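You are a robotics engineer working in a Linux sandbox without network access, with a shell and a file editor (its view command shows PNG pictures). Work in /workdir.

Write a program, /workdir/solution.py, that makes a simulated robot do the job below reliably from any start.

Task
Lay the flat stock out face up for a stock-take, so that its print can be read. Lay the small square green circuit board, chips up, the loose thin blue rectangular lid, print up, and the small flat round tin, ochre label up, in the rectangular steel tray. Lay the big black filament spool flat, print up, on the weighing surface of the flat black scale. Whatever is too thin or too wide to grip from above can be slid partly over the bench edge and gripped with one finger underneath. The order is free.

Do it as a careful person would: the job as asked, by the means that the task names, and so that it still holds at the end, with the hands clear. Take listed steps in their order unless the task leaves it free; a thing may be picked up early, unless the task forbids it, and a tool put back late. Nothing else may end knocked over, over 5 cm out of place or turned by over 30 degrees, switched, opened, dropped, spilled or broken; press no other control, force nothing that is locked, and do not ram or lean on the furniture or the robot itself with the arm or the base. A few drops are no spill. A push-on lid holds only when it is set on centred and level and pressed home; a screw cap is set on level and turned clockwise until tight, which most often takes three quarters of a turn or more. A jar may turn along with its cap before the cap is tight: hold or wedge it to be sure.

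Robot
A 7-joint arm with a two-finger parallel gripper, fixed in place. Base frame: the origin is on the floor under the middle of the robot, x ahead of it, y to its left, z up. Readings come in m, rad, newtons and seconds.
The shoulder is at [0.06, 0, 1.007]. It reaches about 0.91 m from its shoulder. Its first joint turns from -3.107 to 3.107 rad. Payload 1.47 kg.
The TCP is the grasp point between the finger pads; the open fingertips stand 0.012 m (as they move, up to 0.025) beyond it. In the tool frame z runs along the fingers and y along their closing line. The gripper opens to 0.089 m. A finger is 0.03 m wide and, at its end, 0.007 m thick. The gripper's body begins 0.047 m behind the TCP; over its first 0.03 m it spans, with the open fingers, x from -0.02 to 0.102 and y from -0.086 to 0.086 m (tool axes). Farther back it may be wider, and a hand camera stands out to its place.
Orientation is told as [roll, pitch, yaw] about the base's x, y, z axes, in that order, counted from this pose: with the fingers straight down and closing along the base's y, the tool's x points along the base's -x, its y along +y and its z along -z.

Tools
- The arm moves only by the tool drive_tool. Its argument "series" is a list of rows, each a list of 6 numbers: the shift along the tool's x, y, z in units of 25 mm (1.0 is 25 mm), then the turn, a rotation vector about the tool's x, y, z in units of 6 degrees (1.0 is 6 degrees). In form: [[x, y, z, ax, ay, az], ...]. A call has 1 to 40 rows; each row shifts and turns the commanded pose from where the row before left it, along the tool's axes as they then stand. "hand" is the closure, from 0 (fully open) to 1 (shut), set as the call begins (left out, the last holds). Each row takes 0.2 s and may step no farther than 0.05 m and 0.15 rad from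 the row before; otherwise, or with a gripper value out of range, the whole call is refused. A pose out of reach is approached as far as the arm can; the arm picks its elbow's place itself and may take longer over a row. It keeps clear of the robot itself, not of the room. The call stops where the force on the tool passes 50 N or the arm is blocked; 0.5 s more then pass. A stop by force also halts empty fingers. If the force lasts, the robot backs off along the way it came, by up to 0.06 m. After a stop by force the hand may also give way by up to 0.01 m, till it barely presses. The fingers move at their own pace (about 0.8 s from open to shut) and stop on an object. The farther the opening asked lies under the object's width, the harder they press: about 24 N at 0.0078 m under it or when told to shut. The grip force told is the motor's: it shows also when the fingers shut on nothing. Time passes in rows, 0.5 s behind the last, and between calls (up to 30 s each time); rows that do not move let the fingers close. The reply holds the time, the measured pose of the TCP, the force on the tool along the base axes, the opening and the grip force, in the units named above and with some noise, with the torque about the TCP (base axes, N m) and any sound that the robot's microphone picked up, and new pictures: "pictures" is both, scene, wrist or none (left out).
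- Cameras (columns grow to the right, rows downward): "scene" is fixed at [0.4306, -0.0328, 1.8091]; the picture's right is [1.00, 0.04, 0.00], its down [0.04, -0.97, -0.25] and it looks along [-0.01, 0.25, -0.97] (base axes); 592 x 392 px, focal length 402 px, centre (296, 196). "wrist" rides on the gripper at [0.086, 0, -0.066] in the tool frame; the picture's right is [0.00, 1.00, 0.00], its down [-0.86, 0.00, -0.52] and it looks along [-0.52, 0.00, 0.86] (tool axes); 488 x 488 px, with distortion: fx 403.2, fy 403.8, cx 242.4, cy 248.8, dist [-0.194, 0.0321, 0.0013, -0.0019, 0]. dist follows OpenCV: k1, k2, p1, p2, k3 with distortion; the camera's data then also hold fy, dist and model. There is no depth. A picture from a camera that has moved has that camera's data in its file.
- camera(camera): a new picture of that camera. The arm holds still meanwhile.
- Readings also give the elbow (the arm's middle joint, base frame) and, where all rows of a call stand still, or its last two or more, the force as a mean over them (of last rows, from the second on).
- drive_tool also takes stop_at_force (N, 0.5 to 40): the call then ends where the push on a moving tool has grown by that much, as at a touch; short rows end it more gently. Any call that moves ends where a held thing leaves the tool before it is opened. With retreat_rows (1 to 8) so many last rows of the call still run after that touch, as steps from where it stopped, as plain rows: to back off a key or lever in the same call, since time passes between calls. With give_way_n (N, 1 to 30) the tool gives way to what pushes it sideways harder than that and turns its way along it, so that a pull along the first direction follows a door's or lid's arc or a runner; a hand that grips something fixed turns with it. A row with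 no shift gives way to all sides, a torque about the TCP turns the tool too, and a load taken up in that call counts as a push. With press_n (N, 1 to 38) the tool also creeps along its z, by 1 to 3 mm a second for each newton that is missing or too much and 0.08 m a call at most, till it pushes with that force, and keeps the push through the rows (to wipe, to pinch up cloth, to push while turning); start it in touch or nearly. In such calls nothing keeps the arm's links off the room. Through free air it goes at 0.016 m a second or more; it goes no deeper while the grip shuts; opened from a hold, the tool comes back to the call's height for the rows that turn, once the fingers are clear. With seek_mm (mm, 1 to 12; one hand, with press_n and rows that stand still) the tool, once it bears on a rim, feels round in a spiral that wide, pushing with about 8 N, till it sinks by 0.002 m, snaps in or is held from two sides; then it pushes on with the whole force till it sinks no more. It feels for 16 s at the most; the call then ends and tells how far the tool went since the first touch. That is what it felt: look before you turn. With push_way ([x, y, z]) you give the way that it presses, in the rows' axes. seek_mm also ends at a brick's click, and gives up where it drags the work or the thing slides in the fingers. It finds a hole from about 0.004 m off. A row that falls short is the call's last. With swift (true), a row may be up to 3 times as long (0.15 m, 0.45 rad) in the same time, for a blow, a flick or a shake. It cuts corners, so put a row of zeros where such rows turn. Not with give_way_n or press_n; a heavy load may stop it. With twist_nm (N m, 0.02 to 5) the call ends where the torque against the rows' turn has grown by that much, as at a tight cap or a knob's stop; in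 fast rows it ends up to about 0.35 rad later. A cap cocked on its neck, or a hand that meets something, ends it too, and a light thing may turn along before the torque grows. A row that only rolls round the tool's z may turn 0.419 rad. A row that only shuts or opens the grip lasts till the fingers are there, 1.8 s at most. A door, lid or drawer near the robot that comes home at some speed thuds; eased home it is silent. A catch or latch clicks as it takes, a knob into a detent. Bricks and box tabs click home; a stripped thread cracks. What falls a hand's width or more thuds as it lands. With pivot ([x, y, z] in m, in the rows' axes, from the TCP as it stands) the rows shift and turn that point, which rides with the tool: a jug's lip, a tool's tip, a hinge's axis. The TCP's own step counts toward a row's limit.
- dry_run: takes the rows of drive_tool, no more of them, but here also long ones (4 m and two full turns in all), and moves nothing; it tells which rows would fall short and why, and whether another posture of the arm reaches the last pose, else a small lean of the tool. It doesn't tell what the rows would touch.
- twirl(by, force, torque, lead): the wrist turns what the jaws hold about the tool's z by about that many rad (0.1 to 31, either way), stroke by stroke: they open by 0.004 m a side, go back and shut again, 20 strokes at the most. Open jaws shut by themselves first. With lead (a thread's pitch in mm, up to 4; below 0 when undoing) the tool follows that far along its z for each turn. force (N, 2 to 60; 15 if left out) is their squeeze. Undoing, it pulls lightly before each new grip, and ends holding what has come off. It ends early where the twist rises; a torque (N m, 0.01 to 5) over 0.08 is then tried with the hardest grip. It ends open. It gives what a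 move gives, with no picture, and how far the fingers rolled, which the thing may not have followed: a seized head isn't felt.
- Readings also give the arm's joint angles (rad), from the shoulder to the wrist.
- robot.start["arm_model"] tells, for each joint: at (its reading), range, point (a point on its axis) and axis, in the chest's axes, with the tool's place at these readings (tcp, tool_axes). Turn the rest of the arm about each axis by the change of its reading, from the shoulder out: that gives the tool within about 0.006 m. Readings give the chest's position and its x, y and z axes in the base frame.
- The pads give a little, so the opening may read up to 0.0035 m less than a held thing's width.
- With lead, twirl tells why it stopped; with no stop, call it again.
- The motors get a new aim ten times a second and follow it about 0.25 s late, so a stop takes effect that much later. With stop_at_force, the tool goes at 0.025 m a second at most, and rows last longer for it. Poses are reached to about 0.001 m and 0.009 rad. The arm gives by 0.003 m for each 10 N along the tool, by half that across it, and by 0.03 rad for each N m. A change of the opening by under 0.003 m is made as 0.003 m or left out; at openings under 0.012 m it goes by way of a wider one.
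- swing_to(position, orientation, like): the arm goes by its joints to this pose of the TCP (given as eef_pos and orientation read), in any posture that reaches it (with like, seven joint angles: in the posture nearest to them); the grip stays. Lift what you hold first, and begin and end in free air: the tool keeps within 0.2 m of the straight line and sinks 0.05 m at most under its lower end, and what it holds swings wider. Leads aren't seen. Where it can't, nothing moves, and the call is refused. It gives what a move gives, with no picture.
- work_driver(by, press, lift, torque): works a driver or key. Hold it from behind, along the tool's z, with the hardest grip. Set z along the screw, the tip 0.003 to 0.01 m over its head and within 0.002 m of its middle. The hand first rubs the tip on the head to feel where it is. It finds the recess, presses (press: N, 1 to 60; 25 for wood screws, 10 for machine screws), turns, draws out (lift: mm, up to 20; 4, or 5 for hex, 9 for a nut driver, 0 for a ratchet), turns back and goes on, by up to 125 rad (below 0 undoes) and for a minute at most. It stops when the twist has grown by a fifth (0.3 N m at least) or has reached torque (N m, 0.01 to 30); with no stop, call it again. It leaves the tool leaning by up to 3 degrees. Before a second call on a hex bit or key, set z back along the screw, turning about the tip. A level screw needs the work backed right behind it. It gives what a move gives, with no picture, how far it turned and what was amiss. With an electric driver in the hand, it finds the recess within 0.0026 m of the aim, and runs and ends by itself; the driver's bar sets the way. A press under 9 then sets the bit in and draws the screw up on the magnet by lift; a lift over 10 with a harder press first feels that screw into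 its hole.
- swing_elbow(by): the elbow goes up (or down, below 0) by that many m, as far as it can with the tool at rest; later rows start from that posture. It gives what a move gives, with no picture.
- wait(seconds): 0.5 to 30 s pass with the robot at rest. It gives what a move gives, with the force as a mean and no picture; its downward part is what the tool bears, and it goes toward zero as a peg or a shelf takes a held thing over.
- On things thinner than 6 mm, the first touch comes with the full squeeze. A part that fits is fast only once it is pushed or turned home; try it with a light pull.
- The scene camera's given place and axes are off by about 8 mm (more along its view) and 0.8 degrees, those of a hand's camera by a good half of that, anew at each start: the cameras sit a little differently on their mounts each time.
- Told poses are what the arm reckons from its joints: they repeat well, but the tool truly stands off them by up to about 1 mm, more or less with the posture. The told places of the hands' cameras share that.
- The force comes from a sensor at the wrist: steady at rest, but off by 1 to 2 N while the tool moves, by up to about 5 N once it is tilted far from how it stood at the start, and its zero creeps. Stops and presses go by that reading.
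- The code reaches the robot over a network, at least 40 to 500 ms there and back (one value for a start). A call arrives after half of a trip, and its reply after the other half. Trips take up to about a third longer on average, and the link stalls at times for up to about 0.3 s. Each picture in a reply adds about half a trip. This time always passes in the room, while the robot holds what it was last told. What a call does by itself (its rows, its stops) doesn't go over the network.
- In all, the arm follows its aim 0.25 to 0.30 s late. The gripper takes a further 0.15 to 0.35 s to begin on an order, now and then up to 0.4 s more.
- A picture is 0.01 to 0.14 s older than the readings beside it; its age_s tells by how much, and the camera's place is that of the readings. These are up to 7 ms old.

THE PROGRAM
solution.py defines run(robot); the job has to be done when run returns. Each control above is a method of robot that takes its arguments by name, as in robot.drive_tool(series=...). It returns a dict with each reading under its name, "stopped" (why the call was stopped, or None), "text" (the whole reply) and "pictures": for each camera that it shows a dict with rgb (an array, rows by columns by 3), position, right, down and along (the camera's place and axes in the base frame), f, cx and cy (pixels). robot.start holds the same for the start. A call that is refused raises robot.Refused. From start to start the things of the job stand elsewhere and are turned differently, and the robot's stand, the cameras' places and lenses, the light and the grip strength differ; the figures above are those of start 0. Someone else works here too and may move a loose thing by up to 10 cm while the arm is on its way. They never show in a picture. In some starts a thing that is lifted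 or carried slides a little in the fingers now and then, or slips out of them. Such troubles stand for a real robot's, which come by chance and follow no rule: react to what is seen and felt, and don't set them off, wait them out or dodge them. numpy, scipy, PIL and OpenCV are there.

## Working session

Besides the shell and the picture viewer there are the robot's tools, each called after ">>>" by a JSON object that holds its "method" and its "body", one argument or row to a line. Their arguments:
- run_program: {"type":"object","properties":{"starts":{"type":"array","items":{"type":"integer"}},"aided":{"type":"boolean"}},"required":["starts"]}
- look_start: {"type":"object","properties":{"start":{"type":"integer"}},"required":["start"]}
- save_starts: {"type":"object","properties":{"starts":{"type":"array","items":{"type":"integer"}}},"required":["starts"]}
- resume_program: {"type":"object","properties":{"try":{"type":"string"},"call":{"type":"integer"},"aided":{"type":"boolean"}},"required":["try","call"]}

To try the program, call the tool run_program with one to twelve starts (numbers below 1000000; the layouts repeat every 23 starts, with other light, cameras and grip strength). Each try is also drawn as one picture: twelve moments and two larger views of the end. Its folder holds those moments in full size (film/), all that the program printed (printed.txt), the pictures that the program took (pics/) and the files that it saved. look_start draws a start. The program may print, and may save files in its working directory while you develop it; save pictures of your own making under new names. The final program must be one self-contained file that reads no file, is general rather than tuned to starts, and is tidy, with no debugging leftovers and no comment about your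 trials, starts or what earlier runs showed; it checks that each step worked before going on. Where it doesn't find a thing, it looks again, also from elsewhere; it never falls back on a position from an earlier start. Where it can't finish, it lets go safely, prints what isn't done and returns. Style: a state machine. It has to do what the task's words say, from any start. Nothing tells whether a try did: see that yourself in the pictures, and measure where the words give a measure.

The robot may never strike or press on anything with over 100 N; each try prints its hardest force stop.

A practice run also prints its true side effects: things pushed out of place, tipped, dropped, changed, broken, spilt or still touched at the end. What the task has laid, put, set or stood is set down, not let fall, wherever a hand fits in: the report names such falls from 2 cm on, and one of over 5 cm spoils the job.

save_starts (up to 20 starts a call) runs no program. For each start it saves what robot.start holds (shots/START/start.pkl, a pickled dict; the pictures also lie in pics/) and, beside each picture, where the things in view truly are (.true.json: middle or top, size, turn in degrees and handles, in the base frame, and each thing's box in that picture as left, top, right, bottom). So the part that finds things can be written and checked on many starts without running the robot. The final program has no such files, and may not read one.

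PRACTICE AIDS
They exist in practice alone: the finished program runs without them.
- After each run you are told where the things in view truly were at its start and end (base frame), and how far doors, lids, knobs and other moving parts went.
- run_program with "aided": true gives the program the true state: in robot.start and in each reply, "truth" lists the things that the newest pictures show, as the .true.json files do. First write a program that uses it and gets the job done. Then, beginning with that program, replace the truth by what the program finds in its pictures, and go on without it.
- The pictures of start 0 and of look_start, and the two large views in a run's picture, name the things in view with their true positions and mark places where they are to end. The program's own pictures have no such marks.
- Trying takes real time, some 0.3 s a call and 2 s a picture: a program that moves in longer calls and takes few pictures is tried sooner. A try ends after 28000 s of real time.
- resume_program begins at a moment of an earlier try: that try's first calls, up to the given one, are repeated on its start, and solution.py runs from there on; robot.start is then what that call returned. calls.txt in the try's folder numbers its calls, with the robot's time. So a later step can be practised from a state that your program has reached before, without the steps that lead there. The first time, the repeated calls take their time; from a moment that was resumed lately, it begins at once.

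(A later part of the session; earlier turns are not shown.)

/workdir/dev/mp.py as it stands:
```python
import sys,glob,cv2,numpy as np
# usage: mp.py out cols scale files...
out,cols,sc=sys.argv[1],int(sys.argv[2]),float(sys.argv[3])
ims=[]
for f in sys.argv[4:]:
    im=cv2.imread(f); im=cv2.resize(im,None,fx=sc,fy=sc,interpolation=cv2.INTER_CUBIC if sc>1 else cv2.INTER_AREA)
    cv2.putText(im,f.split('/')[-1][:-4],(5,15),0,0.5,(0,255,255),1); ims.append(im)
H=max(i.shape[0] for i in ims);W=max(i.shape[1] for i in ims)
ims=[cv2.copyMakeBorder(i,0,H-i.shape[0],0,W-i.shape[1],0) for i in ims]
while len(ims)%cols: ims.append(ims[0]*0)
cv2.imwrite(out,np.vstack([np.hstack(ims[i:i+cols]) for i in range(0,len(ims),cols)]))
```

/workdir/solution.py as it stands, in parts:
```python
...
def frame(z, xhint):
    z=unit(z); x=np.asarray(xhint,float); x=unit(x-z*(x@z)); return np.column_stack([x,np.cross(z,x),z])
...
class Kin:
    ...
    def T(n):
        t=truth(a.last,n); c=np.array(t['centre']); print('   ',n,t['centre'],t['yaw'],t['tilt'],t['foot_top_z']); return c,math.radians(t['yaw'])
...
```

View /workdir/dev/m1.png

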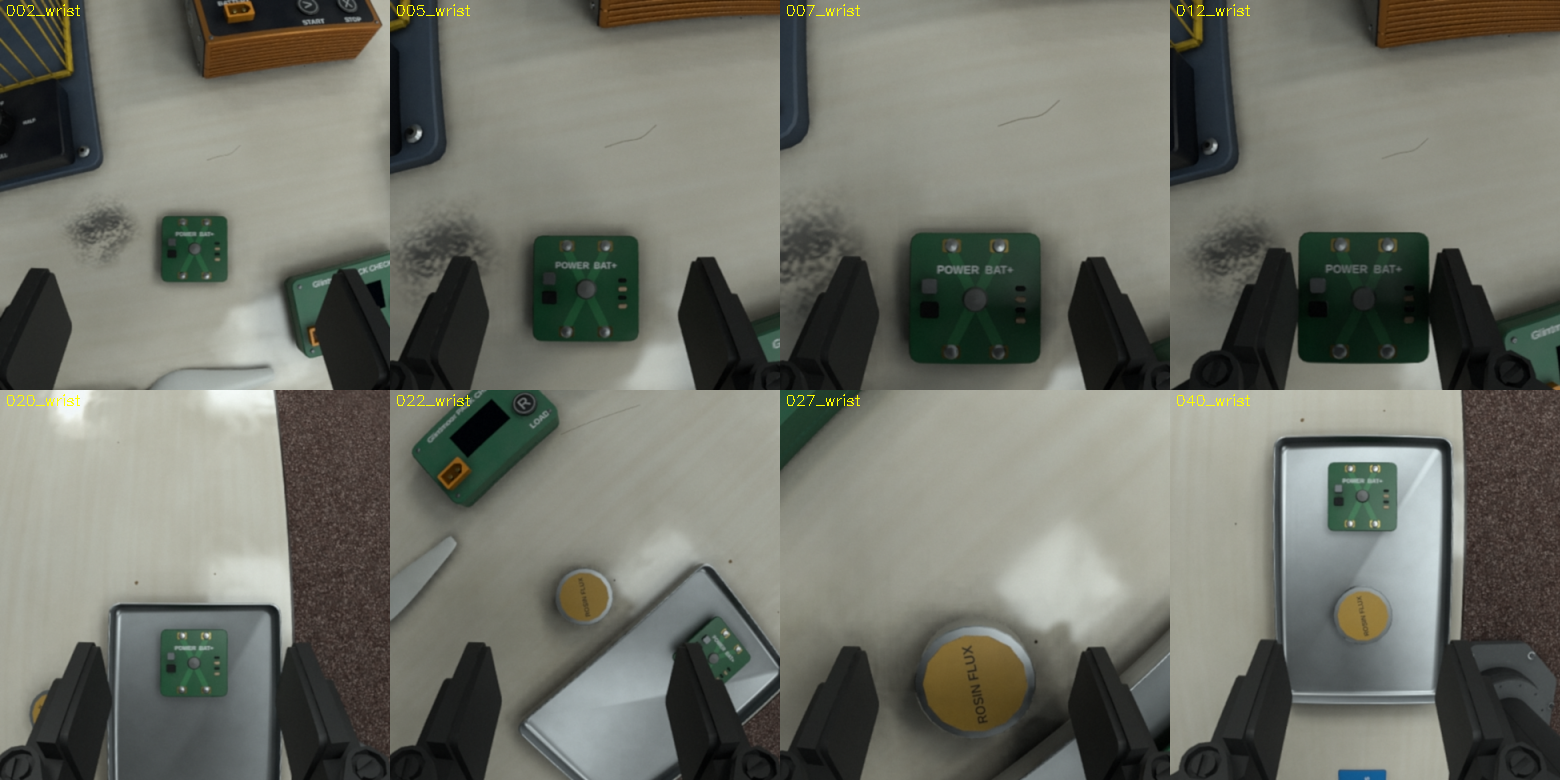

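```bash
cd /workdir
mkdir -p dev/src; cat > dev/src/10_head.py <<'E'
"""Lay the flat stock out face up: board, lid and tin in the tray, the spool on the scale.

Things are found with the hand's camera, whose mounting is first calibrated from the pictures.
The spool is gripped across its wall, one finger in the hub. The lid is slid over the bench edge
and pinched by its faces. The board and the tin are gripped from above. A state machine (Job)
looks again before each grip, checks each step and repeats what has not worked.
"""
import itertools
import math
from dataclasses import dataclass, replace

import cv2
import numpy as np
from scipy.optimize import least_squares
from scipy.spatial.transform import Rotation

BENCH = 0.76            # height of the bench top; lengths are in m, angles in rad
JAW_SPAN = 0.0887
UP = np.array([0.0, 0.0, 1.0])
FINGERS_DOWN = np.diag([-1.0, 1.0, -1.0])


class Setback(Exception):
    """A step did not work; the state machine lets go safely and looks again."""


# ---------------------------------------------------------------- geometry

def unit(vector):
    return np.asarray(vector, float) / np.linalg.norm(vector)


def wrap(angle, period=2 * math.pi):
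    return (angle + period / 2) % period - period / 2


def level(angle):
    """The level unit vector of that bearing."""
    return np.array([math.cos(angle), math.sin(angle), 0.0])


def bearing(vector):
    return math.atan2(vector[1], vector[0])


def at_height(points, z):
    points = np.asarray(points, float)[..., :2]
    return np.concatenate([points, np.full(points.shape[:-1] + (1,), z)], axis=-1)


def rotation(vector):
    return cv2.Rodrigues(np.asarray(vector, float))[0]


def rotation_vector(matrix):
    return Rotation.from_matrix(matrix).as_rotvec()


def hand_axes(heading, tilt=0.0):
    """Tool axes with the camera toward the heading and the fingers tilted that way from plumb."""
    x = level(heading) * math.cos(tilt) + UP * math.sin(tilt)
    z = level(heading) * math.sin(tilt) - UP * math.cos(tilt)
    return np.column_stack([x, np.cross(z, x), z])


@dataclass(frozen=True)
class Pose:
    """A place and three axes (as columns) in the base frame."""
    p: np.ndarray
    axes: np.ndarray

    def shifted(self, by):
        return Pose(self.p + by, self.axes)

    def raised_to(self, z):
        return Pose(at_height(self.p, z), self.axes)

    def to_world(self, points):
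        return self.p + np.asarray(points) @ self.axes.T

    def to_local(self, points):
        return (np.asarray(points) - self.p) @ self.axes

    def steps_to(self, goal, step, turn):
        """Evenly spaced poses on the straight way to the goal, the goal included."""
        spin = rotation_vector(self.axes.T @ goal.axes)
        count = math.ceil(max(np.linalg.norm(goal.p - self.p) / step, np.linalg.norm(spin) / turn, 1))
        return [Pose(self.p + (goal.p - self.p) * i / count, self.axes @ rotation(spin * i / count))
                for i in range(1, count + 1)]


def steps_along(start, poses, step, turn):
    path = [start]
    for pose in poses:
        path += path[-1].steps_to(pose, step, turn)
    return path[1:]


E
cat > dev/src/20_arm.py <<'E'
# ---------------------------------------------------------------- the arm

def tip_length(opening):
    """How far the fingertips stand beyond the TCP; the linkage draws them back as it opens."""
    return float(np.interp(opening, [0, 0.027, 0.049, 0.062, 0.075, JAW_SPAN],
                           [0.025, 0.025, 0.023, 0.0205, 0.017, 0.0125]))


def finger_corners(opening, side):
    """Corners of one finger's thin end, shank and knuckle, in the tool frame."""
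    tip = tip_length(opening)
    return np.array([[x, side * (opening / 2 + y), tip - back] for x in (-0.016, 0.016)
                     for back, thick in ((0, 0.007), (0.012, 0.013), (0.04, 0.02), (0.065, 0.05))
                     for y in (0, thick)])


class Kinematics:
    """Postures of the arm, and how clear they keep of the robot's own stand."""
    PLATE = np.array([[-0.12, -0.13, 0.66], [0.18, 0.22, 0.74]])
    MAST = np.array([-0.08, 0.18])
    HAND_BALLS = np.array([[0, y, z, 0.036] for y in (-0.022, 0.022) for z in (-0.07, -0.115)]
                          + [[0, 0, z, 0.042] for z in (-0.16, -0.21, -0.25)]
                          + [[0.09, 0, -0.078, 0.026], [-0.04, 0, -0.097, 0.024]])

    def __init__(self, start):
        model, chest = start["arm_model"], np.array(start["chest position"])
        self.at = np.array(model["at"])
        self.low, self.high = np.array(model["range"]).T
        self.points = np.array(model["point"]) + chest
        self.axes = np.array([unit(axis) for axis in model["axis"]])
        self.tool = Pose(np.array(model["tcp"]) + chest,
                         Rotation.from_matrix(np.array(model["tool_axes"]).T).as_matrix())
        self.shoulder = self.points[0]

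    def forward(self, joints):
        """The tool's pose, and a point on each joint's axis with that axis."""
        turn, shift, points, axes = np.eye(3), np.zeros(3), [], []
        for point, axis, angle in zip(self.points, self.axes, joints - self.at):
            points.append(turn @ point + shift)
            axes.append(turn @ axis)
            turn = turn @ rotation(axis * angle)
            shift = points[-1] - turn @ point
        return Pose(turn @ self.tool.p + shift, turn @ self.tool.axes), np.array(points), np.array(axes)

    def solve(self, goal, joints):
        """The posture near the given one that reaches the goal well within the joints' ranges."""
        low, high = self.low + 0.15, self.high - 0.15
        low[3] = 0.55       # short of the stretched elbow
        joints = np.clip(joints, low, high)
        for _ in range(25):
            pose, points, axes = self.forward(joints)
            error = np.r_[goal.p - pose.p, 0.3 * rotation_vector(goal.axes @ pose.axes.T)]
            if np.linalg.norm(error) < 5e-4:
                return joints
            jacobian = np.vstack([np.cross(axes, pose.p - points).T, 0.3 * axes.T])
            for _ in range(2):
                change = jacobian.T @ np.linalg.solve(jacobian @ jacobian.T + 2e-4 * np.eye(6), error)
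                jacobian = jacobian * ~((joints <= low) & (change < 0) | (joints >= high) & (change > 0))
            joints = np.clip(joints + change * min(1, 0.5 / (np.abs(change).max() + 1e-9)), low, high)
        return None

    def postures(self, goal):
        """Elbow-up postures that reach the goal, with the wrist bent either way."""
        wrist = goal.p - 0.25 * goal.axes[:, 2] - self.shoulder
        elbow = float(np.interp(np.linalg.norm(wrist), [0.2, 0.4, 0.55, 0.7], [2.8, 2.2, 1.6, 1.0]))
        lean = math.atan2(np.linalg.norm(wrist[:2]), wrist[2]) - elbow / 2 + 0.1
        forearm = rotation(UP * bearing(wrist)) @ rotation([0, lean + elbow, 0])
        z, x = forearm.T @ goal.axes[:, 2], -goal.axes[:, 0]
        found = []
        for side in (1, -1):
            twist, bend = bearing(side * z), side * math.acos(np.clip(z[2], -1, 1))
            roll = bearing((forearm @ rotation(UP * twist) @ rotation([0, bend, 0])).T @ x)
            joints = self.solve(goal, np.array([bearing(wrist), lean, 0, elbow, twist, bend, roll]))
            if joints is not None and abs(joints[2]) < 1.0:
                found.append(joints)
        return sorted(found, key=self.strain)

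    def follow(self, poses, joints):
        """The postures on the straight ways through the poses; None if one is out of reach."""
        path = []
        for pose in steps_along(self.forward(joints)[0], poses, 0.05, 0.25):
            joints = self.solve(pose, joints)
            if joints is None:
                return None
            path.append(joints)
        return path

    def strain(self, joints):
        """Grows from 0 as joints come near the ends of their ranges and the elbow straightens."""
        room = np.minimum(joints - self.low, self.high - joints)
        return float(np.sum(np.maximum(0, 1 - room / 1.2) ** 2) + 0.03 * joints[4] ** 2)

    def balls(self, joints):
        """Balls (x, y, z, radius) that cover the hand, the wrist and the forearm."""
        pose, points, axes = self.forward(joints)
        hand = np.c_[pose.to_world(self.HAND_BALLS[:, :3]), self.HAND_BALLS[:, 3]]
        wrist = [[*(points[5] + axes[5] * side), 0.046] for side in (-0.055, 0, 0.055)]
        forearm = [[*(points[5] + (points[3] - points[5]) * part), 0.075] for part in (0.3, 0.6, 1)]
        return np.vstack([hand, wrist, forearm])

    def stand_clearance(self, joints):
        balls = self.balls(joints)
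        centres, (low, high) = balls[:, :3], self.PLATE
        plate = np.linalg.norm(centres - np.clip(centres, low, high), axis=1)
        mast = np.linalg.norm(centres[:, :2] - self.MAST, axis=1) - 0.03
        column = np.linalg.norm(centres - np.clip(centres, self.shoulder - UP, self.shoulder), axis=1) - 0.08
        return float((np.minimum.reduce([plate, mast, column]) - balls[:, 3]).min())


class Arm:
    """The robot's controls, in terms of poses in the base frame."""
    FREE_AIR = BENCH + 0.22

    def __init__(self, robot):
        self.robot = robot
        self.model = Kinematics(robot.start)
        self._read(robot.start)

    def _read(self, reply):
        self.pose = Pose(np.array(reply["eef_pos"], float),
                         Rotation.from_euler("xyz", reply["orientation"]).as_matrix() @ FINGERS_DOWN)
        self.joints = np.array(reply["joint angles"], float)
        self.opening = reply["grip_width"]
        self.force = np.array(reply["ft_force"], float)
        return reply["stopped"]

    def _rows(self, poses, step, turn):
        path = [self.pose] + steps_along(self.pose, poses, step, turn)
        return [np.r_[a.to_local(b.p) / 0.025, rotation_vector(a.axes.T @ b.axes) / math.radians(6)].tolist()
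                for a, b in zip(path, path[1:])]

    def drive(self, *poses, step=0.03, turn=0.1, **options):
        """Go straight through the poses; returns why the arm stopped early, or None."""
        rows = self._rows(poses, step, turn)
        for first in range(0, len(rows), 40):
            stopped = self._read(self.robot.drive_tool(series=rows[first:first + 40], **options))
            if stopped:
                return stopped
        return None

    def go(self, *poses, **options):
        """Like drive, for ways that have to be free."""
        stopped = self.drive(*poses, **options)
        if stopped:
            raise Setback(stopped)
        if np.linalg.norm(self.pose.p - poses[-1].p) > 0.008:
            raise Setback("the arm fell short")

    def can_drive(self, *poses):
        answer = self.robot.dry_run(series=self._rows(poses, 1.0, 2.0))
        return not answer.get("would fall short", "").startswith("row")

    def hold_still(self, rows=3, **options):
        return self._read(self.robot.drive_tool(series=[[0.0] * 6] * rows, **options))

    def set_opening(self, opening):
        return self.hold_still(5, hand=float(np.clip(1 - opening / JAW_SPAN, 0, 1)))

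    def rise(self, z):
        """Straight up, drawing in toward the shoulder where the arm is nearly stretched."""
        if self.pose.p[2] < z - 0.01:
            top = self.pose.raised_to(z)
            if self.model.follow([top], self.joints) is None:
                top = top.shifted(-0.03 * self.pose.axes[:, 2])
            self.drive(top, step=0.04)

    def swing(self, pose, joints):
        orientation = Rotation.from_matrix(pose.axes @ FINGERS_DOWN).as_euler("xyz")
        try:
            stopped = self._read(self.robot.swing_to(position=pose.p.tolist(), orientation=orientation.tolist(),
                                                     like=joints.tolist()))
        except self.robot.Refused as refusal:
            raise Setback(str(refusal)) from None
        if stopped:
            raise Setback(stopped)

    def travel(self, pose, joints):
        """Go to the pose in that posture, by way of free air over the bench."""
        self.rise(self.FREE_AIR)
        above = pose.raised_to(max(pose.p[2], self.FREE_AIR))
        way_up = self.model.follow([above], joints)
        self.swing(above, joints if way_up is None else way_up[-1])
        if above.p[2] > pose.p[2]:
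            self.go(pose)


E
cat > dev/collect.py <<'E'
import pickle
CAMERA_TILT=0.545
def run(robot):
    arm=Arm(robot); m=arm.model; out=[]; T={t['name']:t for t in robot.start['truth']}
    def shot(tag):
        r=robot.camera(camera='wrist'); out.append(dict(tag=tag,pic=r['pictures']['wrist'],p=arm.pose.p,axes=arm.pose.axes,w=arm.opening,q=arm.joints,truth=r['truth']))
        T.update({t['name']:t for t in r['truth']})
    def view(tag,target,dist,heading,tilt,alt=(0,)):
        for extra in alt:
            ax=hand_axes(heading,tilt+extra); al=ax@unit([-0.5183,0,0.8552])
            pose=Pose(np.array(target)-al*dist-ax@np.array([0.086,0,-0.066]),ax)
            qs=[q for q in m.postures(pose) if m.stand_clearance(q)>0.02]
            if qs:
                try: arm.travel(pose,qs[0]); shot(tag)
                except Setback as e: print(tag,'setback',e)
                return
        print(tag,'unreachable')
    sh=at_height(m.shoulder,BENCH)
    for az in (-20,15,50,85):
        a=math.radians(az); view('sweep',sh+level(a)*0.56,0.55,a,CAMERA_TILT)
    a=math.radians(30); c=sh+level(a)*0.6
    view('cal',c,0.36,a+1.5,0.25); view('cal',c,0.36,a-1.5,0.25); view('cal',c,0.36,a,0.9)
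    for n,d in (('kitchen scale pan',0.36),('black filament spool',0.27),('screw box lid',0.26),('flux tin',0.26),('power board',0.26),('steel charging tray',0.32)):
        t=T[n]; c=np.array(t.get('centre',t.get('top'))); c[2]=t['foot_top_z'][1] if 'foot_top_z' in t else c[2]
        view(n,c,d,bearing(c-sh),CAMERA_TILT,(0,0.2,0.4))
    arm.rise(1.1)
    pickle.dump(dict(views=out,scene=robot.start['pictures']['scene']),open('data.pkl','wb'))
E
cat dev/src/10_head.py dev/src/20_arm.py dev/collect.py > solution.py
```

```text
(no output)
```

>>> {"method": "run_program", "body": {
  "starts": [17,13],
  "aided": true
}}

```text
start 17: the program ran to its end; ended at 52 s after 33 calls; force stops 0; side effects: none; picture: runs/010_start17/film.png
truly, at the start (base frame, m): power board middle [0.609, 0.384, 0.765], turned -76.0 degrees; steel charging tray middle [0.582, 0.056, 0.767], turned -83.0 degrees; screw box lid middle [0.304, 0.247, 0.761], turned -45.0 degrees; flux tin middle [0.354, 0.453, 0.767], turned -63.0 degrees; black filament spool middle [0.148, 0.47, 0.79], turned -42.0 degrees; kitchen scale pan top [0.023, 0.639, 0.778], turned -45.0 degrees; paint brush middle [0.392, 0.52, 0.768], turned -45.0 degrees; white propeller middle [0.491, 0.35, 0.769], turned -45.0 degrees; thrust stand arm key middle [0.561, 0.587, 0.797], slid to -0.0 (shut 0.0, open 0.002); thrust stand throttle dial middle [0.607, 0.55, 0.805], turned to 0.0 degrees (shut 0.0, open 180.0); sponge middle [0.262, 0.658, 0.776]; battery checker middle [0.647, 0.251, 0.774], turned -45.0 degrees
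truly, at the end (base frame, m): power board middle [0.609, 0.384, 0.765], turned -76.0 degrees; steel charging tray middle [0.582, 0.056, 0.767], turned -83.0 degrees; screw box lid middle [0.304, 0.247, 0.761], turned -45.0 degrees; flux tin middle [0.354, 0.453, 0.767], turned -63.0 degrees; black filament spool middle [0.148, 0.47, 0.79], turned -42.0 degrees; kitchen scale pan top [0.023, 0.639, 0.778], turned -45.0 degrees; checker load key middle [0.666, 0.221, 0.783], slid to -0.0 (shut 0.0, open 0.002); radio throttle stick middle [0.785, 0.191, 0.821], turned to -25.0 degrees (shut -25.0, open 25.0); battery checker middle [0.647, 0.251, 0.774], turned -45.0 degrees; radio power key middle [0.822, 0.165, 0.801], slid to -0.0 (shut 0.0, open 0.002); radio roll stick middle [0.857, 0.136, 0.823], turned to -0.0 degrees (shut -25.0, open 25.0); radio transmitter middle [0.85, 0.193, 0.78], turned -45.0 degrees; white propeller middle [0.491, 0.35, 0.769], turned -45.0 degrees
truly, parts that move: thrust stand arm key slides from 0 (shut) to 2 (open) mm: -0 at the start, -0 to -0 on the way, -0 at the end; thrust stand throttle dial turns from 0 (shut) to 180 (open) degrees: 0 at the start, 0 to 0 on the way, 0 at the end; checker load key slides from 0 (shut) to 2 (open) mm: -0 at the start, -0 to -0 on the way, -0 at the end; kitchen scale tare button slides from 0 (shut) to 2 (open) mm: -0 at the start, -0 to -0 on the way, -0 at the end; flux remover button slides from 0 (shut) to 3 (open) mm: -0 at the start, -0 to -0 on the way, -0 at the end; radio throttle stick turns from -25 (shut) to 25 (open) degrees: -25 at the start, -25 to -25 on the way, -25 at the end; charger mode dial turns from 0 (shut) to 180 (open) degrees: 0 at the start, 0 to 0 on the way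, 0 at the end; radio roll stick turns from -25 (shut) to 25 (open) degrees: -0 at the start, -0 to -0 on the way, -0 at the end

start 13: the program ran to its end; ended at 48 s after 33 calls; force stops 0; side effects: none; picture: runs/010_start13/film.png
truly, at the start (base frame, m): power board middle [0.817, 0.072, 0.765], turned 140.0 degrees; steel charging tray middle [0.866, -0.067, 0.767], turned -143.0 degrees; screw box lid middle [0.587, 0.106, 0.761], turned -45.0 degrees; flux tin middle [0.698, 0.19, 0.767], turned -60.0 degrees; black filament spool middle [0.444, 0.314, 0.79], turned -125.0 degrees; kitchen scale pan top [0.306, 0.497, 0.778], turned -45.0 degrees; kitchen scale tare button middle [0.271, 0.385, 0.779], slid to -0.0 (shut 0.0, open 0.002)
truly, at the end (base frame, m): power board middle [0.817, 0.072, 0.765], turned 140.0 degrees; steel charging tray middle [0.866, -0.067, 0.767], turned -143.0 degrees; screw box lid middle [0.587, 0.106, 0.761], turned -45.0 degrees; flux tin middle [0.698, 0.19, 0.767], turned -60.0 degrees; black filament spool middle [0.444, 0.314, 0.79], turned -125.0 degrees; kitchen scale pan top [0.306, 0.497, 0.778], turned -45.0 degrees; checker load key middle [0.949, 0.08, 0.783], slid to -0.0 (shut 0.0, open 0.002); battery checker middle [0.93, 0.11, 0.774], turned -45.0 degrees; radio throttle stick middle [1.067, 0.05, 0.821], turned to -25.0 degrees (shut -25.0, open 25.0); radio power key middle [1.105, 0.024, 0.801], slid to -0.0 (shut 0.0, open 0.002); radio roll stick middle [1.14, -0.005, 0.823], turned to -0.0 degrees (shut -25.0, open 25.0); white propeller middle [0.774, 0.209, 0.769], turned -45.0 degrees; radio transmitter middle [1.133, 0.052, 0.78], turned -45.0 degrees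; radio arm key middle [1.102, 0.105, 0.801], slid to -0.0 (shut 0.0, open 0.002)
truly, parts that move: kitchen scale tare button slides from 0 (shut) to 2 (open) mm: -0 at the start, -0 to -0 on the way, -0 at the end; flux remover button slides from 0 (shut) to 3 (open) mm: -0 at the start, -0 to -0 on the way, -0 at the end; checker load key slides from 0 (shut) to 2 (open) mm: -0 at the start, -0 to -0 on the way, -0 at the end; radio throttle stick turns from -25 (shut) to 25 (open) degrees: -25 at the start, -25 to -25 on the way, -25 at the end; radio arm key slides from 0 (shut) to 2 (open) mm: -0 at the start, -0 to -0 on the way, -0 at the end; radio power key slides from 0 (shut) to 2 (open) mm: -0 at the start, -0 to -0 on the way, -0 at the end; radio roll stick turns from -25 (shut) to 25 (open) degrees: -0 at the start, -0 to -0 on the way, -0 at the end
```

```bash
cd /workdir
cat runs/010*/printed.txt; python3 dev/mp.py dev/m1.png 5 0.7 $(ls runs/010_start13/pics/*wrist.png | tail -13)  $(ls runs/010_start17/pics/*wrist.png | tail -13 | sed -n '4p;9p')
```

```text
(no output)
```

View /workdir/dev/m1.png

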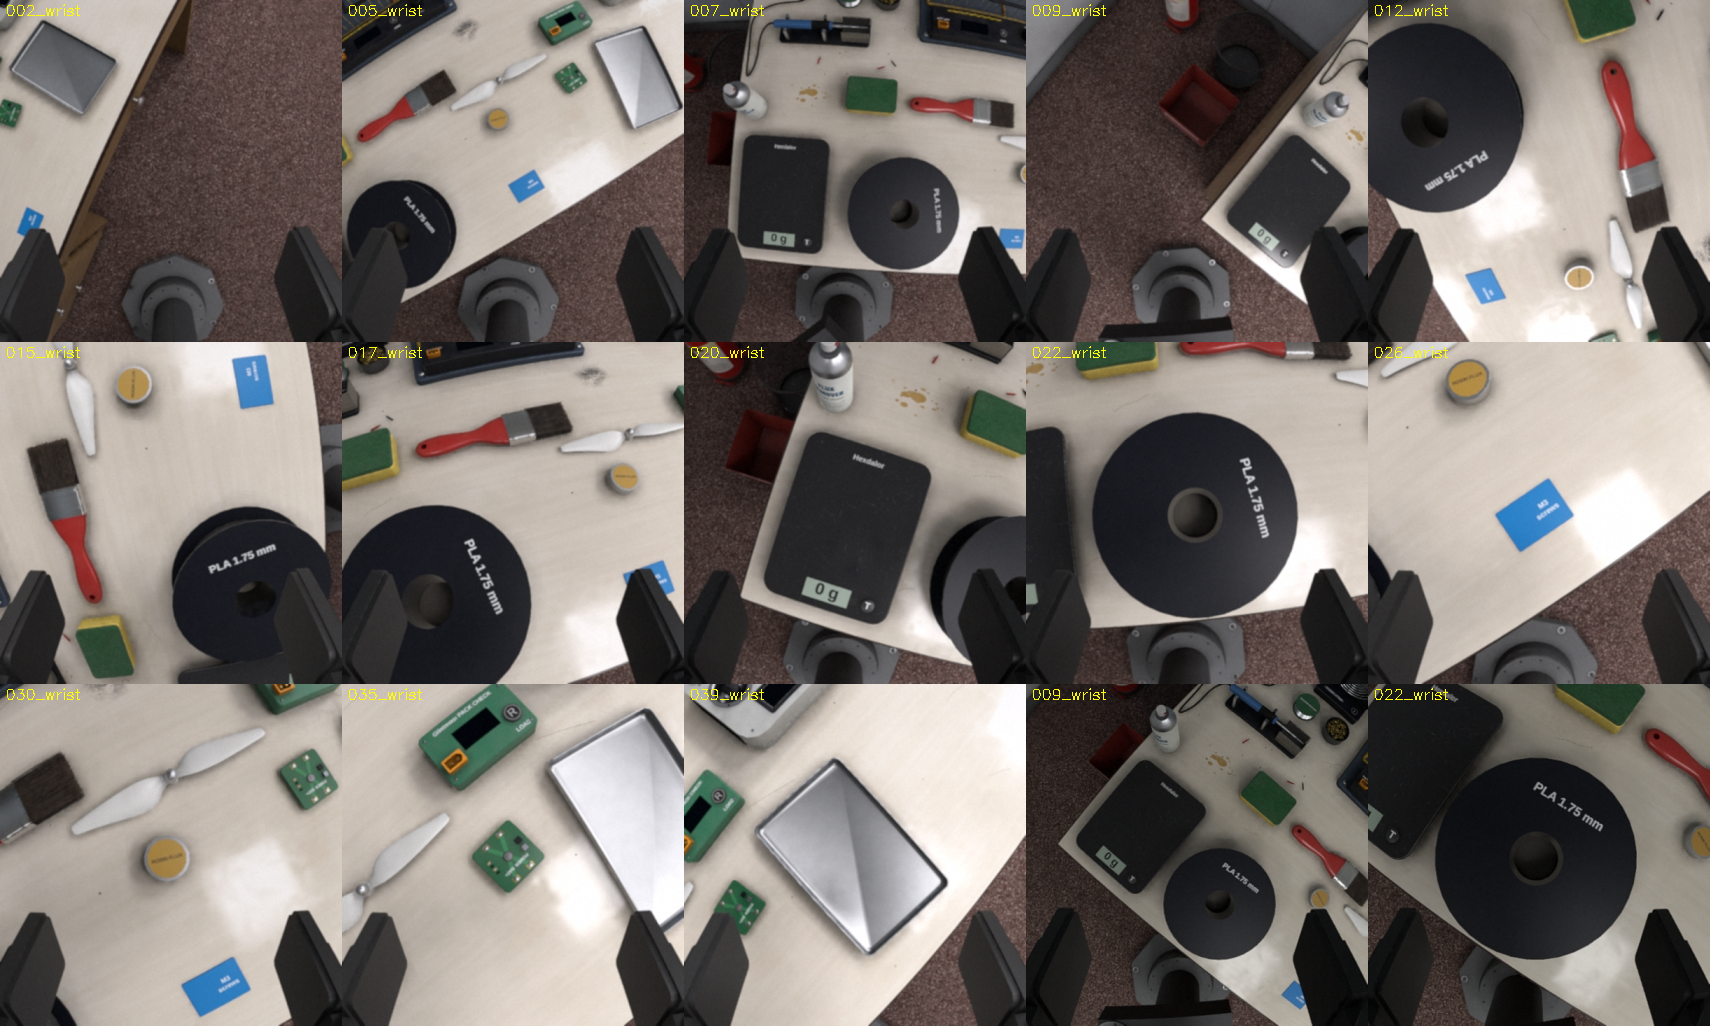

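>>> {"method": "run_program", "body": {
  "starts": [0,2,5,8,14,16,20],
  "aided": true
}}

```text
start 0: the program ran to its end; ended at 48 s after 33 calls; force stops 0; side effects: none; picture: runs/011_start0/film.png
truly, at the start (base frame, m): power board middle [0.827, 0.237, 0.765], turned -57.0 degrees; steel charging tray middle [0.658, -0.035, 0.767], turned -45.0 degrees; screw box lid middle [0.516, 0.106, 0.761], turned -45.0 degrees; flux tin middle [0.742, 0.031, 0.767], turned 14.0 degrees; black filament spool middle [0.324, 0.291, 0.79], turned -49.0 degrees; kitchen scale pan top [0.235, 0.497, 0.778], turned -45.0 degrees
truly, at the end (base frame, m): power board middle [0.827, 0.237, 0.765], turned -57.0 degrees; steel charging tray middle [0.658, -0.035, 0.767], turned -45.0 degrees; screw box lid middle [0.516, 0.106, 0.761], turned -45.0 degrees; flux tin middle [0.742, 0.031, 0.767], turned 14.0 degrees; black filament spool middle [0.324, 0.291, 0.79], turned -49.0 degrees; kitchen scale pan top [0.235, 0.497, 0.778], turned -45.0 degrees; white propeller middle [0.703, 0.209, 0.769], turned -45.0 degrees; checker load key middle [0.878, 0.08, 0.783], slid to -0.0 (shut 0.0, open 0.002); battery checker middle [0.859, 0.11, 0.774], turned -45.0 degrees
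truly, parts that move: flux remover button slides from 0 (shut) to 3 (open) mm: -0 at the start, -0 to -0 on the way, -0 at the end; thrust stand arm key slides from 0 (shut) to 2 (open) mm: -0 at the start, -0 to -0 on the way, -0 at the end; thrust stand throttle dial turns from 0 (shut) to 180 (open) degrees: 0 at the start, 0 to 0 on the way, 0 at the end; kitchen scale tare button slides from 0 (shut) to 2 (open) mm: -0 at the start, -0 to -0 on the way, -0 at the end; checker load key slides from 0 (shut) to 2 (open) mm: -0 at the start, -0 to -0 on the way, -0 at the end; tape drawer slides from 0 (shut) to 320 (open) mm: 0 at the start, 0 to 0 on the way, 0 at the end; radio throttle stick turns from -25 (shut) to 25 (open) degrees: -25 at the start, -25 to -25 on the way, -25 at the end; tool drawer slides from 0 (shut) to 320 (open) mm: 0 at the start, 0 to 0 on the way, 0 at the end

start 2: the program ran to its end; ended at 50 s after 33 calls; force stops 0; side effects: none; picture: runs/011_start2/film.png
truly, at the start (base frame, m): power board middle [0.753, -0.11, 0.765], turned 59.0 degrees; steel charging tray middle [0.39, -0.14, 0.767], turned -90.0 degrees; screw box lid middle [0.39, 0.06, 0.761], turned -90.0 degrees; flux tin middle [0.728, 0.02, 0.767], turned -53.0 degrees; black filament spool middle [0.415, 0.249, 0.79], turned 154.0 degrees; kitchen scale pan top [0.468, 0.535, 0.778], turned -90.0 degrees; checker load key middle [0.627, -0.215, 0.783], slid to -0.0 (shut 0.0, open 0.002); battery checker middle [0.635, -0.18, 0.774], turned -90.0 degrees; radio throttle stick middle [0.69, -0.32, 0.821], turned to -25.0 degrees (shut -25.0, open 25.0); radio power key middle [0.698, -0.365, 0.801], slid to -0.0 (shut 0.0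, open 0.002); radio roll stick middle [0.702, -0.41, 0.823], turned to -0.0 degrees (shut -25.0, open 25.0); radio transmitter middle [0.737, -0.365, 0.78], turned -90.0 degrees; radio arm key middle [0.753, -0.305, 0.801], slid to -0.0 (shut 0.0, open 0.002); white propeller middle [0.595, 0.0, 0.769], turned -90.0 degrees; long cable small plug middle [0.6, -0.511, 0.763], turned 0.0 degrees; short cable small plug middle [0.64, -0.541, 0.763], turned 0.0 degrees
truly, at the end (base frame, m): power board middle [0.753, -0.11, 0.765], turned 59.0 degrees; steel charging tray middle [0.39, -0.14, 0.767], turned -90.0 degrees; screw box lid middle [0.39, 0.06, 0.761], turned -90.0 degrees; flux tin middle [0.728, 0.02, 0.767], turned -53.0 degrees; black filament spool middle [0.415, 0.249, 0.79], turned 154.0 degrees; kitchen scale pan top [0.468, 0.535, 0.778], turned -90.0 degrees; checker load key middle [0.627, -0.215, 0.783], slid to -0.0 (shut 0.0, open 0.002); white propeller middle [0.595, 0.0, 0.769], turned -90.0 degrees; battery checker middle [0.635, -0.18, 0.774], turned -90.0 degrees
truly, parts that move: checker load key slides from 0 (shut) to 2 (open) mm: -0 at the start, -0 to -0 on the way, -0 at the end; radio throttle stick turns from -25 (shut) to 25 (open) degrees: -25 at the start, -25 to -25 on the way, -25 at the end; radio power key slides from 0 (shut) to 2 (open) mm: -0 at the start, -0 to -0 on the way, -0 at the end; radio roll stick turns from -25 (shut) to 25 (open) degrees: -0 at the start, -0 to -0 on the way, -0 at the end; radio arm key slides from 0 (shut) to 2 (open) mm: -0 at the start, -0 to -0 on the way, -0 at the end; kitchen scale tare button slides from 0 (shut) to 2 (open) mm: -0 at the start, -0 to -0 on the way, -0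 at the end; flux remover button slides from 0 (shut) to 3 (open) mm: -0 at the start, -0 to -0 on the way, -0 at the end; thrust stand arm key slides from 0 (shut) to 2 (open) mm: -0 at the start, -0 to -0 on the way, -0 at the end

start 5: the program ran to its end; ended at 52 s after 33 calls; force stops 0; side effects: none; picture: runs/011_start5/film.png
truly, at the start (base frame, m): power board middle [0.882, -0.016, 0.765], turned -65.0 degrees; steel charging tray middle [0.798, -0.133, 0.767], turned -57.0 degrees; screw box lid middle [0.516, 0.106, 0.761], turned -45.0 degrees; flux tin middle [0.589, 0.001, 0.767], turned -119.0 degrees; black filament spool middle [0.448, 0.262, 0.79], turned -137.0 degrees; kitchen scale pan top [0.235, 0.497, 0.778], turned -45.0 degrees; sponge middle [0.474, 0.516, 0.776]; paint brush middle [0.605, 0.378, 0.768], turned -45.0 degrees; kitchen scale tare button middle [0.201, 0.385, 0.779], slid to -0.0 (shut 0.0, open 0.002); flux remover button middle [0.29, 0.651, 0.893], slid to -0.0 (shut 0.0, open 0.003); kitchen scale middle [0.223, 0.484, 0.769], turned -45.0 degrees; wire offcut middle [0.53, 0.551, 0.761], turned -25.0 degrees; wire offcut middle [0.556, 0.541, 0.761], turned 85.0 degrees; flux remover can middle [0.29, 0.651, 0.822], turned -45.0 degrees; white propeller middle [0.704, 0.209, 0.769], turned -45.0 degrees
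truly, at the end (base frame, m): power board middle [0.882, -0.016, 0.765], turned -65.0 degrees; steel charging tray middle [0.798, -0.133, 0.767], turned -57.0 degrees; screw box lid middle [0.516, 0.106, 0.761], turned -45.0 degrees; flux tin middle [0.589, 0.001, 0.767], turned -119.0 degrees; black filament spool middle [0.448, 0.262, 0.79], turned -137.0 degrees; kitchen scale pan top [0.235, 0.497, 0.778], turned -45.0 degrees; checker load key middle [0.878, 0.079, 0.783], slid to -0.0 (shut 0.0, open 0.002); radio throttle stick middle [0.997, 0.049, 0.821], turned to -25.0 degrees (shut -25.0, open 25.0); battery checker middle [0.859, 0.11, 0.774], turned -45.0 degrees; radio roll stick middle [1.069, -0.006, 0.823], turned to -0.0 degrees (shut -25.0, open 25.0); radio power key middle [1.034, 0.023, 0.801], slid to -0.0 (shut 0.0, open 0.002); radio transmitter middle [1.062, 0.051, 0.78], turned -45.0 degrees
truly, parts that move: kitchen scale tare button slides from 0 (shut) to 2 (open) mm: -0 at the start, -0 to -0 on the way, -0 at the end; flux remover button slides from 0 (shut) to 3 (open) mm: -0 at the start, -0 to -0 on the way, -0 at the end; thrust stand arm key slides from 0 (shut) to 2 (open) mm: -0 at the start, -0 to -0 on the way, -0 at the end; thrust stand throttle dial turns from 0 (shut) to 180 (open) degrees: 0 at the start, 0 to 0 on the way, 0 at the end; checker load key slides from 0 (shut) to 2 (open) mm: -0 at the start, -0 to -0 on the way, -0 at the end; tape drawer slides from 0 (shut) to 320 (open) mm: 0 at the start, 0 to 0 on the way, 0 at the end; tool drawer slides from 0 (shut) to 320 (open) mm: 0 at the start, 0 to 0 on the way, 0 at the end; radio throttle stick turns from -25 (shut) to 25 (open) degrees: -25 at the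 start, -25 to -25 on the way, -25 at the end

start 8: the program ran to its end; ended at 44 s after 33 calls; force stops 0; side effects: none; picture: runs/011_start8/film.png
truly, at the start (base frame, m): power board middle [0.706, 0.181, 0.765], turned -66.0 degrees; steel charging tray middle [0.784, -0.019, 0.767], turned 77.0 degrees; screw box lid middle [0.551, 0.142, 0.761], turned -45.0 degrees; flux tin middle [0.62, 0.144, 0.767], turned -16.0 degrees; black filament spool middle [0.397, 0.31, 0.79], turned -152.0 degrees; kitchen scale pan top [0.271, 0.533, 0.778], turned -45.0 degrees; kitchen scale tare button middle [0.236, 0.42, 0.779], slid to -0.0 (shut 0.0, open 0.002); kitchen scale middle [0.258, 0.52, 0.769], turned -45.0 degrees; flux remover button middle [0.325, 0.686, 0.893], slid to -0.0 (shut 0.0, open 0.003); flux remover can middle [0.325, 0.686, 0.822], turned -45.0 degrees; sponge middle [0.509, 0.552, 0.776]
truly, at the end (base frame, m): power board middle [0.706, 0.181, 0.765], turned -66.0 degrees; steel charging tray middle [0.784, -0.019, 0.767], turned 77.0 degrees; screw box lid middle [0.551, 0.142, 0.761], turned -45.0 degrees; flux tin middle [0.62, 0.144, 0.767], turned -16.0 degrees; black filament spool middle [0.397, 0.31, 0.79], turned -152.0 degrees; kitchen scale pan top [0.271, 0.533, 0.778], turned -45.0 degrees; checker load key middle [0.914, 0.115, 0.783], slid to -0.0 (shut 0.0, open 0.002); battery checker middle [0.894, 0.145, 0.774], turned -45.0 degrees; radio throttle stick middle [1.032, 0.085, 0.821], turned to -25.0 degrees (shut -25.0, open 25.0); white propeller middle [0.739, 0.244, 0.769], turned -45.0 degrees; radio power key middle [1.07, 0.059, 0.801], slid to -0.0 (shut 0.0, open 0.002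)
truly, parts that move: kitchen scale tare button slides from 0 (shut) to 2 (open) mm: -0 at the start, -0 to -0 on the way, -0 at the end; flux remover button slides from 0 (shut) to 3 (open) mm: -0 at the start, -0 to -0 on the way, -0 at the end; thrust stand arm key slides from 0 (shut) to 2 (open) mm: -0 at the start, -0 to -0 on the way, -0 at the end; thrust stand throttle dial turns from 0 (shut) to 180 (open) degrees: 0 at the start, 0 to 0 on the way, 0 at the end; checker load key slides from 0 (shut) to 2 (open) mm: -0 at the start, -0 to -0 on the way, -0 at the end; radio throttle stick turns from -25 (shut) to 25 (open) degrees: -25 at the start, -25 to -25 on the way, -25 at the end; radio power key slides from 0 (shut) to 2 (open) mm: -0 at the start, -0 to -0 on the way, -0 at the end

start 14: the program ran to its end; ended at 54 s after 33 calls; force stops 0; side effects: none; picture: runs/011_start14/film.png
truly, at the start (base frame, m): power board middle [0.782, 0.276, 0.765], turned -5.0 degrees; steel charging tray middle [0.756, -0.081, 0.767], turned 106.0 degrees; screw box lid middle [0.516, 0.106, 0.761], turned -45.0 degrees; flux tin middle [0.612, 0.152, 0.767], turned -14.0 degrees; black filament spool middle [0.41, 0.334, 0.79], turned 54.0 degrees; kitchen scale pan top [0.235, 0.497, 0.778], turned -45.0 degrees
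truly, at the end (base frame, m): power board middle [0.782, 0.276, 0.765], turned -5.0 degrees; steel charging tray middle [0.756, -0.081, 0.767], turned 106.0 degrees; screw box lid middle [0.516, 0.106, 0.761], turned -45.0 degrees; flux tin middle [0.612, 0.152, 0.767], turned -14.0 degrees; black filament spool middle [0.41, 0.334, 0.79], turned 54.0 degrees; kitchen scale pan top [0.235, 0.497, 0.778], turned -45.0 degrees; checker load key middle [0.878, 0.08, 0.783], slid to -0.0 (shut 0.0, open 0.002); battery checker middle [0.859, 0.11, 0.774], turned -45.0 degrees; radio throttle stick middle [0.997, 0.05, 0.821], turned to -25.0 degrees (shut -25.0, open 25.0); white propeller middle [0.703, 0.209, 0.769], turned -45.0 degrees; radio power key middle [1.034, 0.024, 0.801], slid to -0.0 (shut 0.0, open 0.002)
truly, parts that move: flux remover button slides from 0 (shut) to 3 (open) mm: -0 at the start, -0 to -0 on the way, -0 at the end; thrust stand throttle dial turns from 0 (shut) to 180 (open) degrees: 0 at the start, 0 to 0 on the way, 0 at the end; kitchen scale tare button slides from 0 (shut) to 2 (open) mm: -0 at the start, -0 to -0 on the way, -0 at the end; thrust stand arm key slides from 0 (shut) to 2 (open) mm: -0 at the start, -0 to -0 on the way, -0 at the end; checker load key slides from 0 (shut) to 2 (open) mm: -0 at the start, -0 to -0 on the way, -0 at the end; radio throttle stick turns from -25 (shut) to 25 (open) degrees: -25 at the start, -25 to -25 on the way, -25 at the end; charger mode dial turns from 0 (shut) to 180 (open) degrees: 0 at the start, 0 to 0 on the way, 0 at the end; thrust stand guard turns from 0 (shut) to 95 (open) degrees: -0 at the start, -0 to -0 on the way, -0 at the end

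start 16: the program ran to its end; ended at 53 s after 33 calls; force stops 0; side effects: none; picture: runs/011_start16/film.png
truly, at the start (base frame, m): power board middle [0.689, 0.313, 0.765], turned -88.0 degrees; steel charging tray middle [0.614, 0.018, 0.767], turned 162.0 degrees; screw box lid middle [0.375, 0.177, 0.761], turned -45.0 degrees; flux tin middle [0.529, 0.205, 0.767], turned -99.0 degrees; black filament spool middle [0.262, 0.375, 0.79], turned -74.0 degrees; kitchen scale pan top [0.094, 0.568, 0.778], turned -45.0 degrees; white propeller middle [0.562, 0.279, 0.769], turned -45.0 degrees; paint brush middle [0.463, 0.449, 0.768], turned -45.0 degrees; thrust stand arm key middle [0.632, 0.516, 0.797], slid to -0.0 (shut 0.0, open 0.002); thrust stand throttle dial middle [0.677, 0.479, 0.805], turned to 0.0 degrees (shut 0.0, open 180.0); sponge middle [0.332, 0.587, 0.776]; battery checker middle [0.718, 0.18, 0.774], turned -45.0 degrees; checker load key middle [0.737, 0.15, 0.783], slid to -0.0 (shut 0.0, open 0.002)
truly, at the end (base frame, m): power board middle [0.689, 0.313, 0.765], turned -88.0 degrees; steel charging tray middle [0.614, 0.018, 0.767], turned 162.0 degrees; screw box lid middle [0.375, 0.177, 0.761], turned -45.0 degrees; flux tin middle [0.529, 0.205, 0.767], turned -99.0 degrees; black filament spool middle [0.262, 0.375, 0.79], turned -74.0 degrees; kitchen scale pan top [0.094, 0.568, 0.778], turned -45.0 degrees; checker load key middle [0.737, 0.15, 0.783], slid to -0.0 (shut 0.0, open 0.002); battery checker middle [0.718, 0.18, 0.774], turned -45.0 degrees; radio throttle stick middle [0.855, 0.12, 0.821], turned to -25.0 degrees (shut -25.0, open 25.0); white propeller middle [0.562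, 0.279, 0.769], turned -45.0 degrees; radio power key middle [0.893, 0.094, 0.801], slid to -0.0 (shut 0.0, open 0.002)
truly, parts that move: thrust stand arm key slides from 0 (shut) to 2 (open) mm: -0 at the start, -0 to -0 on the way, -0 at the end; thrust stand throttle dial turns from 0 (shut) to 180 (open) degrees: 0 at the start, 0 to 0 on the way, 0 at the end; checker load key slides from 0 (shut) to 2 (open) mm: -0 at the start, -0 to -0 on the way, -0 at the end; flux remover button slides from 0 (shut) to 3 (open) mm: -0 at the start, -0 to -0 on the way, -0 at the end; kitchen scale tare button slides from 0 (shut) to 2 (open) mm: -0 at the start, -0 to -0 on the way, -0 at the end; thrust stand guard turns from 0 (shut) to 95 (open) degrees: -0 at the start, -0 to -0 on the way, -0 at the end; radio throttle stick turns from -25 (shut) to 25 (open) degrees: -25 at the start, -25 to -25 on the way, -25 at the end; radio power key slides from 0 (shut) to 2 (open) mm: -0 at the start, -0 to -0 on the way, -0 at the end

start 20: the program ran to its end; ended at 46 s after 33 calls; force stops 0; side effects: none; picture: runs/011_start20/film.png
truly, at the start (base frame, m): power board middle [0.658, 0.053, 0.765], turned -142.0 degrees; steel charging tray middle [0.712, -0.169, 0.767], turned -35.0 degrees; screw box lid middle [0.516, 0.036, 0.761], turned -45.0 degrees; flux tin middle [0.543, -0.051, 0.767], turned -45.0 degrees; black filament spool middle [0.393, 0.255, 0.79], turned -133.0 degrees; kitchen scale pan top [0.235, 0.426, 0.778], turned -45.0 degrees; paint brush middle [0.604, 0.308, 0.768], turned -45.0 degrees; sponge middle [0.474, 0.446, 0.776]; wire offcut middle [0.556, 0.47, 0.761], turned 85.0 degrees; wire offcut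 middle [0.53, 0.48, 0.761], turned -25.0 degrees; kitchen scale tare button middle [0.201, 0.314, 0.779], slid to -0.0 (shut 0.0, open 0.002); white propeller middle [0.704, 0.138, 0.769], turned -45.0 degrees; kitchen scale middle [0.223, 0.414, 0.769], turned -45.0 degrees; thrust stand arm key middle [0.773, 0.375, 0.797], slid to -0.0 (shut 0.0, open 0.002); flux remover can middle [0.29, 0.58, 0.822], turned -45.0 degrees; thrust stand throttle dial middle [0.819, 0.338, 0.805], turned to 0.0 degrees (shut 0.0, open 180.0)
truly, at the end (base frame, m): power board middle [0.658, 0.053, 0.765], turned -142.0 degrees; steel charging tray middle [0.712, -0.169, 0.767], turned -35.0 degrees; screw box lid middle [0.516, 0.036, 0.761], turned -45.0 degrees; flux tin middle [0.543, -0.051, 0.767], turned -45.0 degrees; black filament spool middle [0.393, 0.255, 0.79], turned -133.0 degrees; kitchen scale pan top [0.235, 0.426, 0.778], turned -45.0 degrees; checker load key middle [0.878, 0.009, 0.783], slid to -0.0 (shut 0.0, open 0.002); battery checker middle [0.859, 0.039, 0.774], turned -45.0 degrees; white propeller middle [0.704, 0.138, 0.769], turned -45.0 degrees; radio throttle stick middle [0.997, -0.021, 0.821], turned to -25.0 degrees (shut -25.0, open 25.0)
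truly, parts that move: kitchen scale tare button slides from 0 (shut) to 2 (open) mm: -0 at the start, -0 to -0 on the way, -0 at the end; thrust stand arm key slides from 0 (shut) to 2 (open) mm: -0 at the start, -0 to -0 on the way, -0 at the end; thrust stand throttle dial turns from 0 (shut) to 180 (open) degrees: 0 at the start, 0 to 0 on the way, 0 at the end; flux remover button slides from 0 (shut) to 3 (open) mm: -0 at the start, -0 to -0 on the way, -0 at the end; thrust stand guard turns from 0 (shut) to 95 (open) degrees: -0 at the start, -0 to -0 on the way, -0 at the end; checker load key slides from 0 (shut) to 2 (open) mm: -0 at the start, -0 to -0 on the way, -0 at the end; tool drawer slides from 0 (shut) to 320 (open) mm: 0 at the start, 0 to 0 on the way, 0 at the end; radio throttle stick turns from -25 (shut) to 25 (open) degrees: -25 at the start, -25 to -25 on the way, -25 at the end
```

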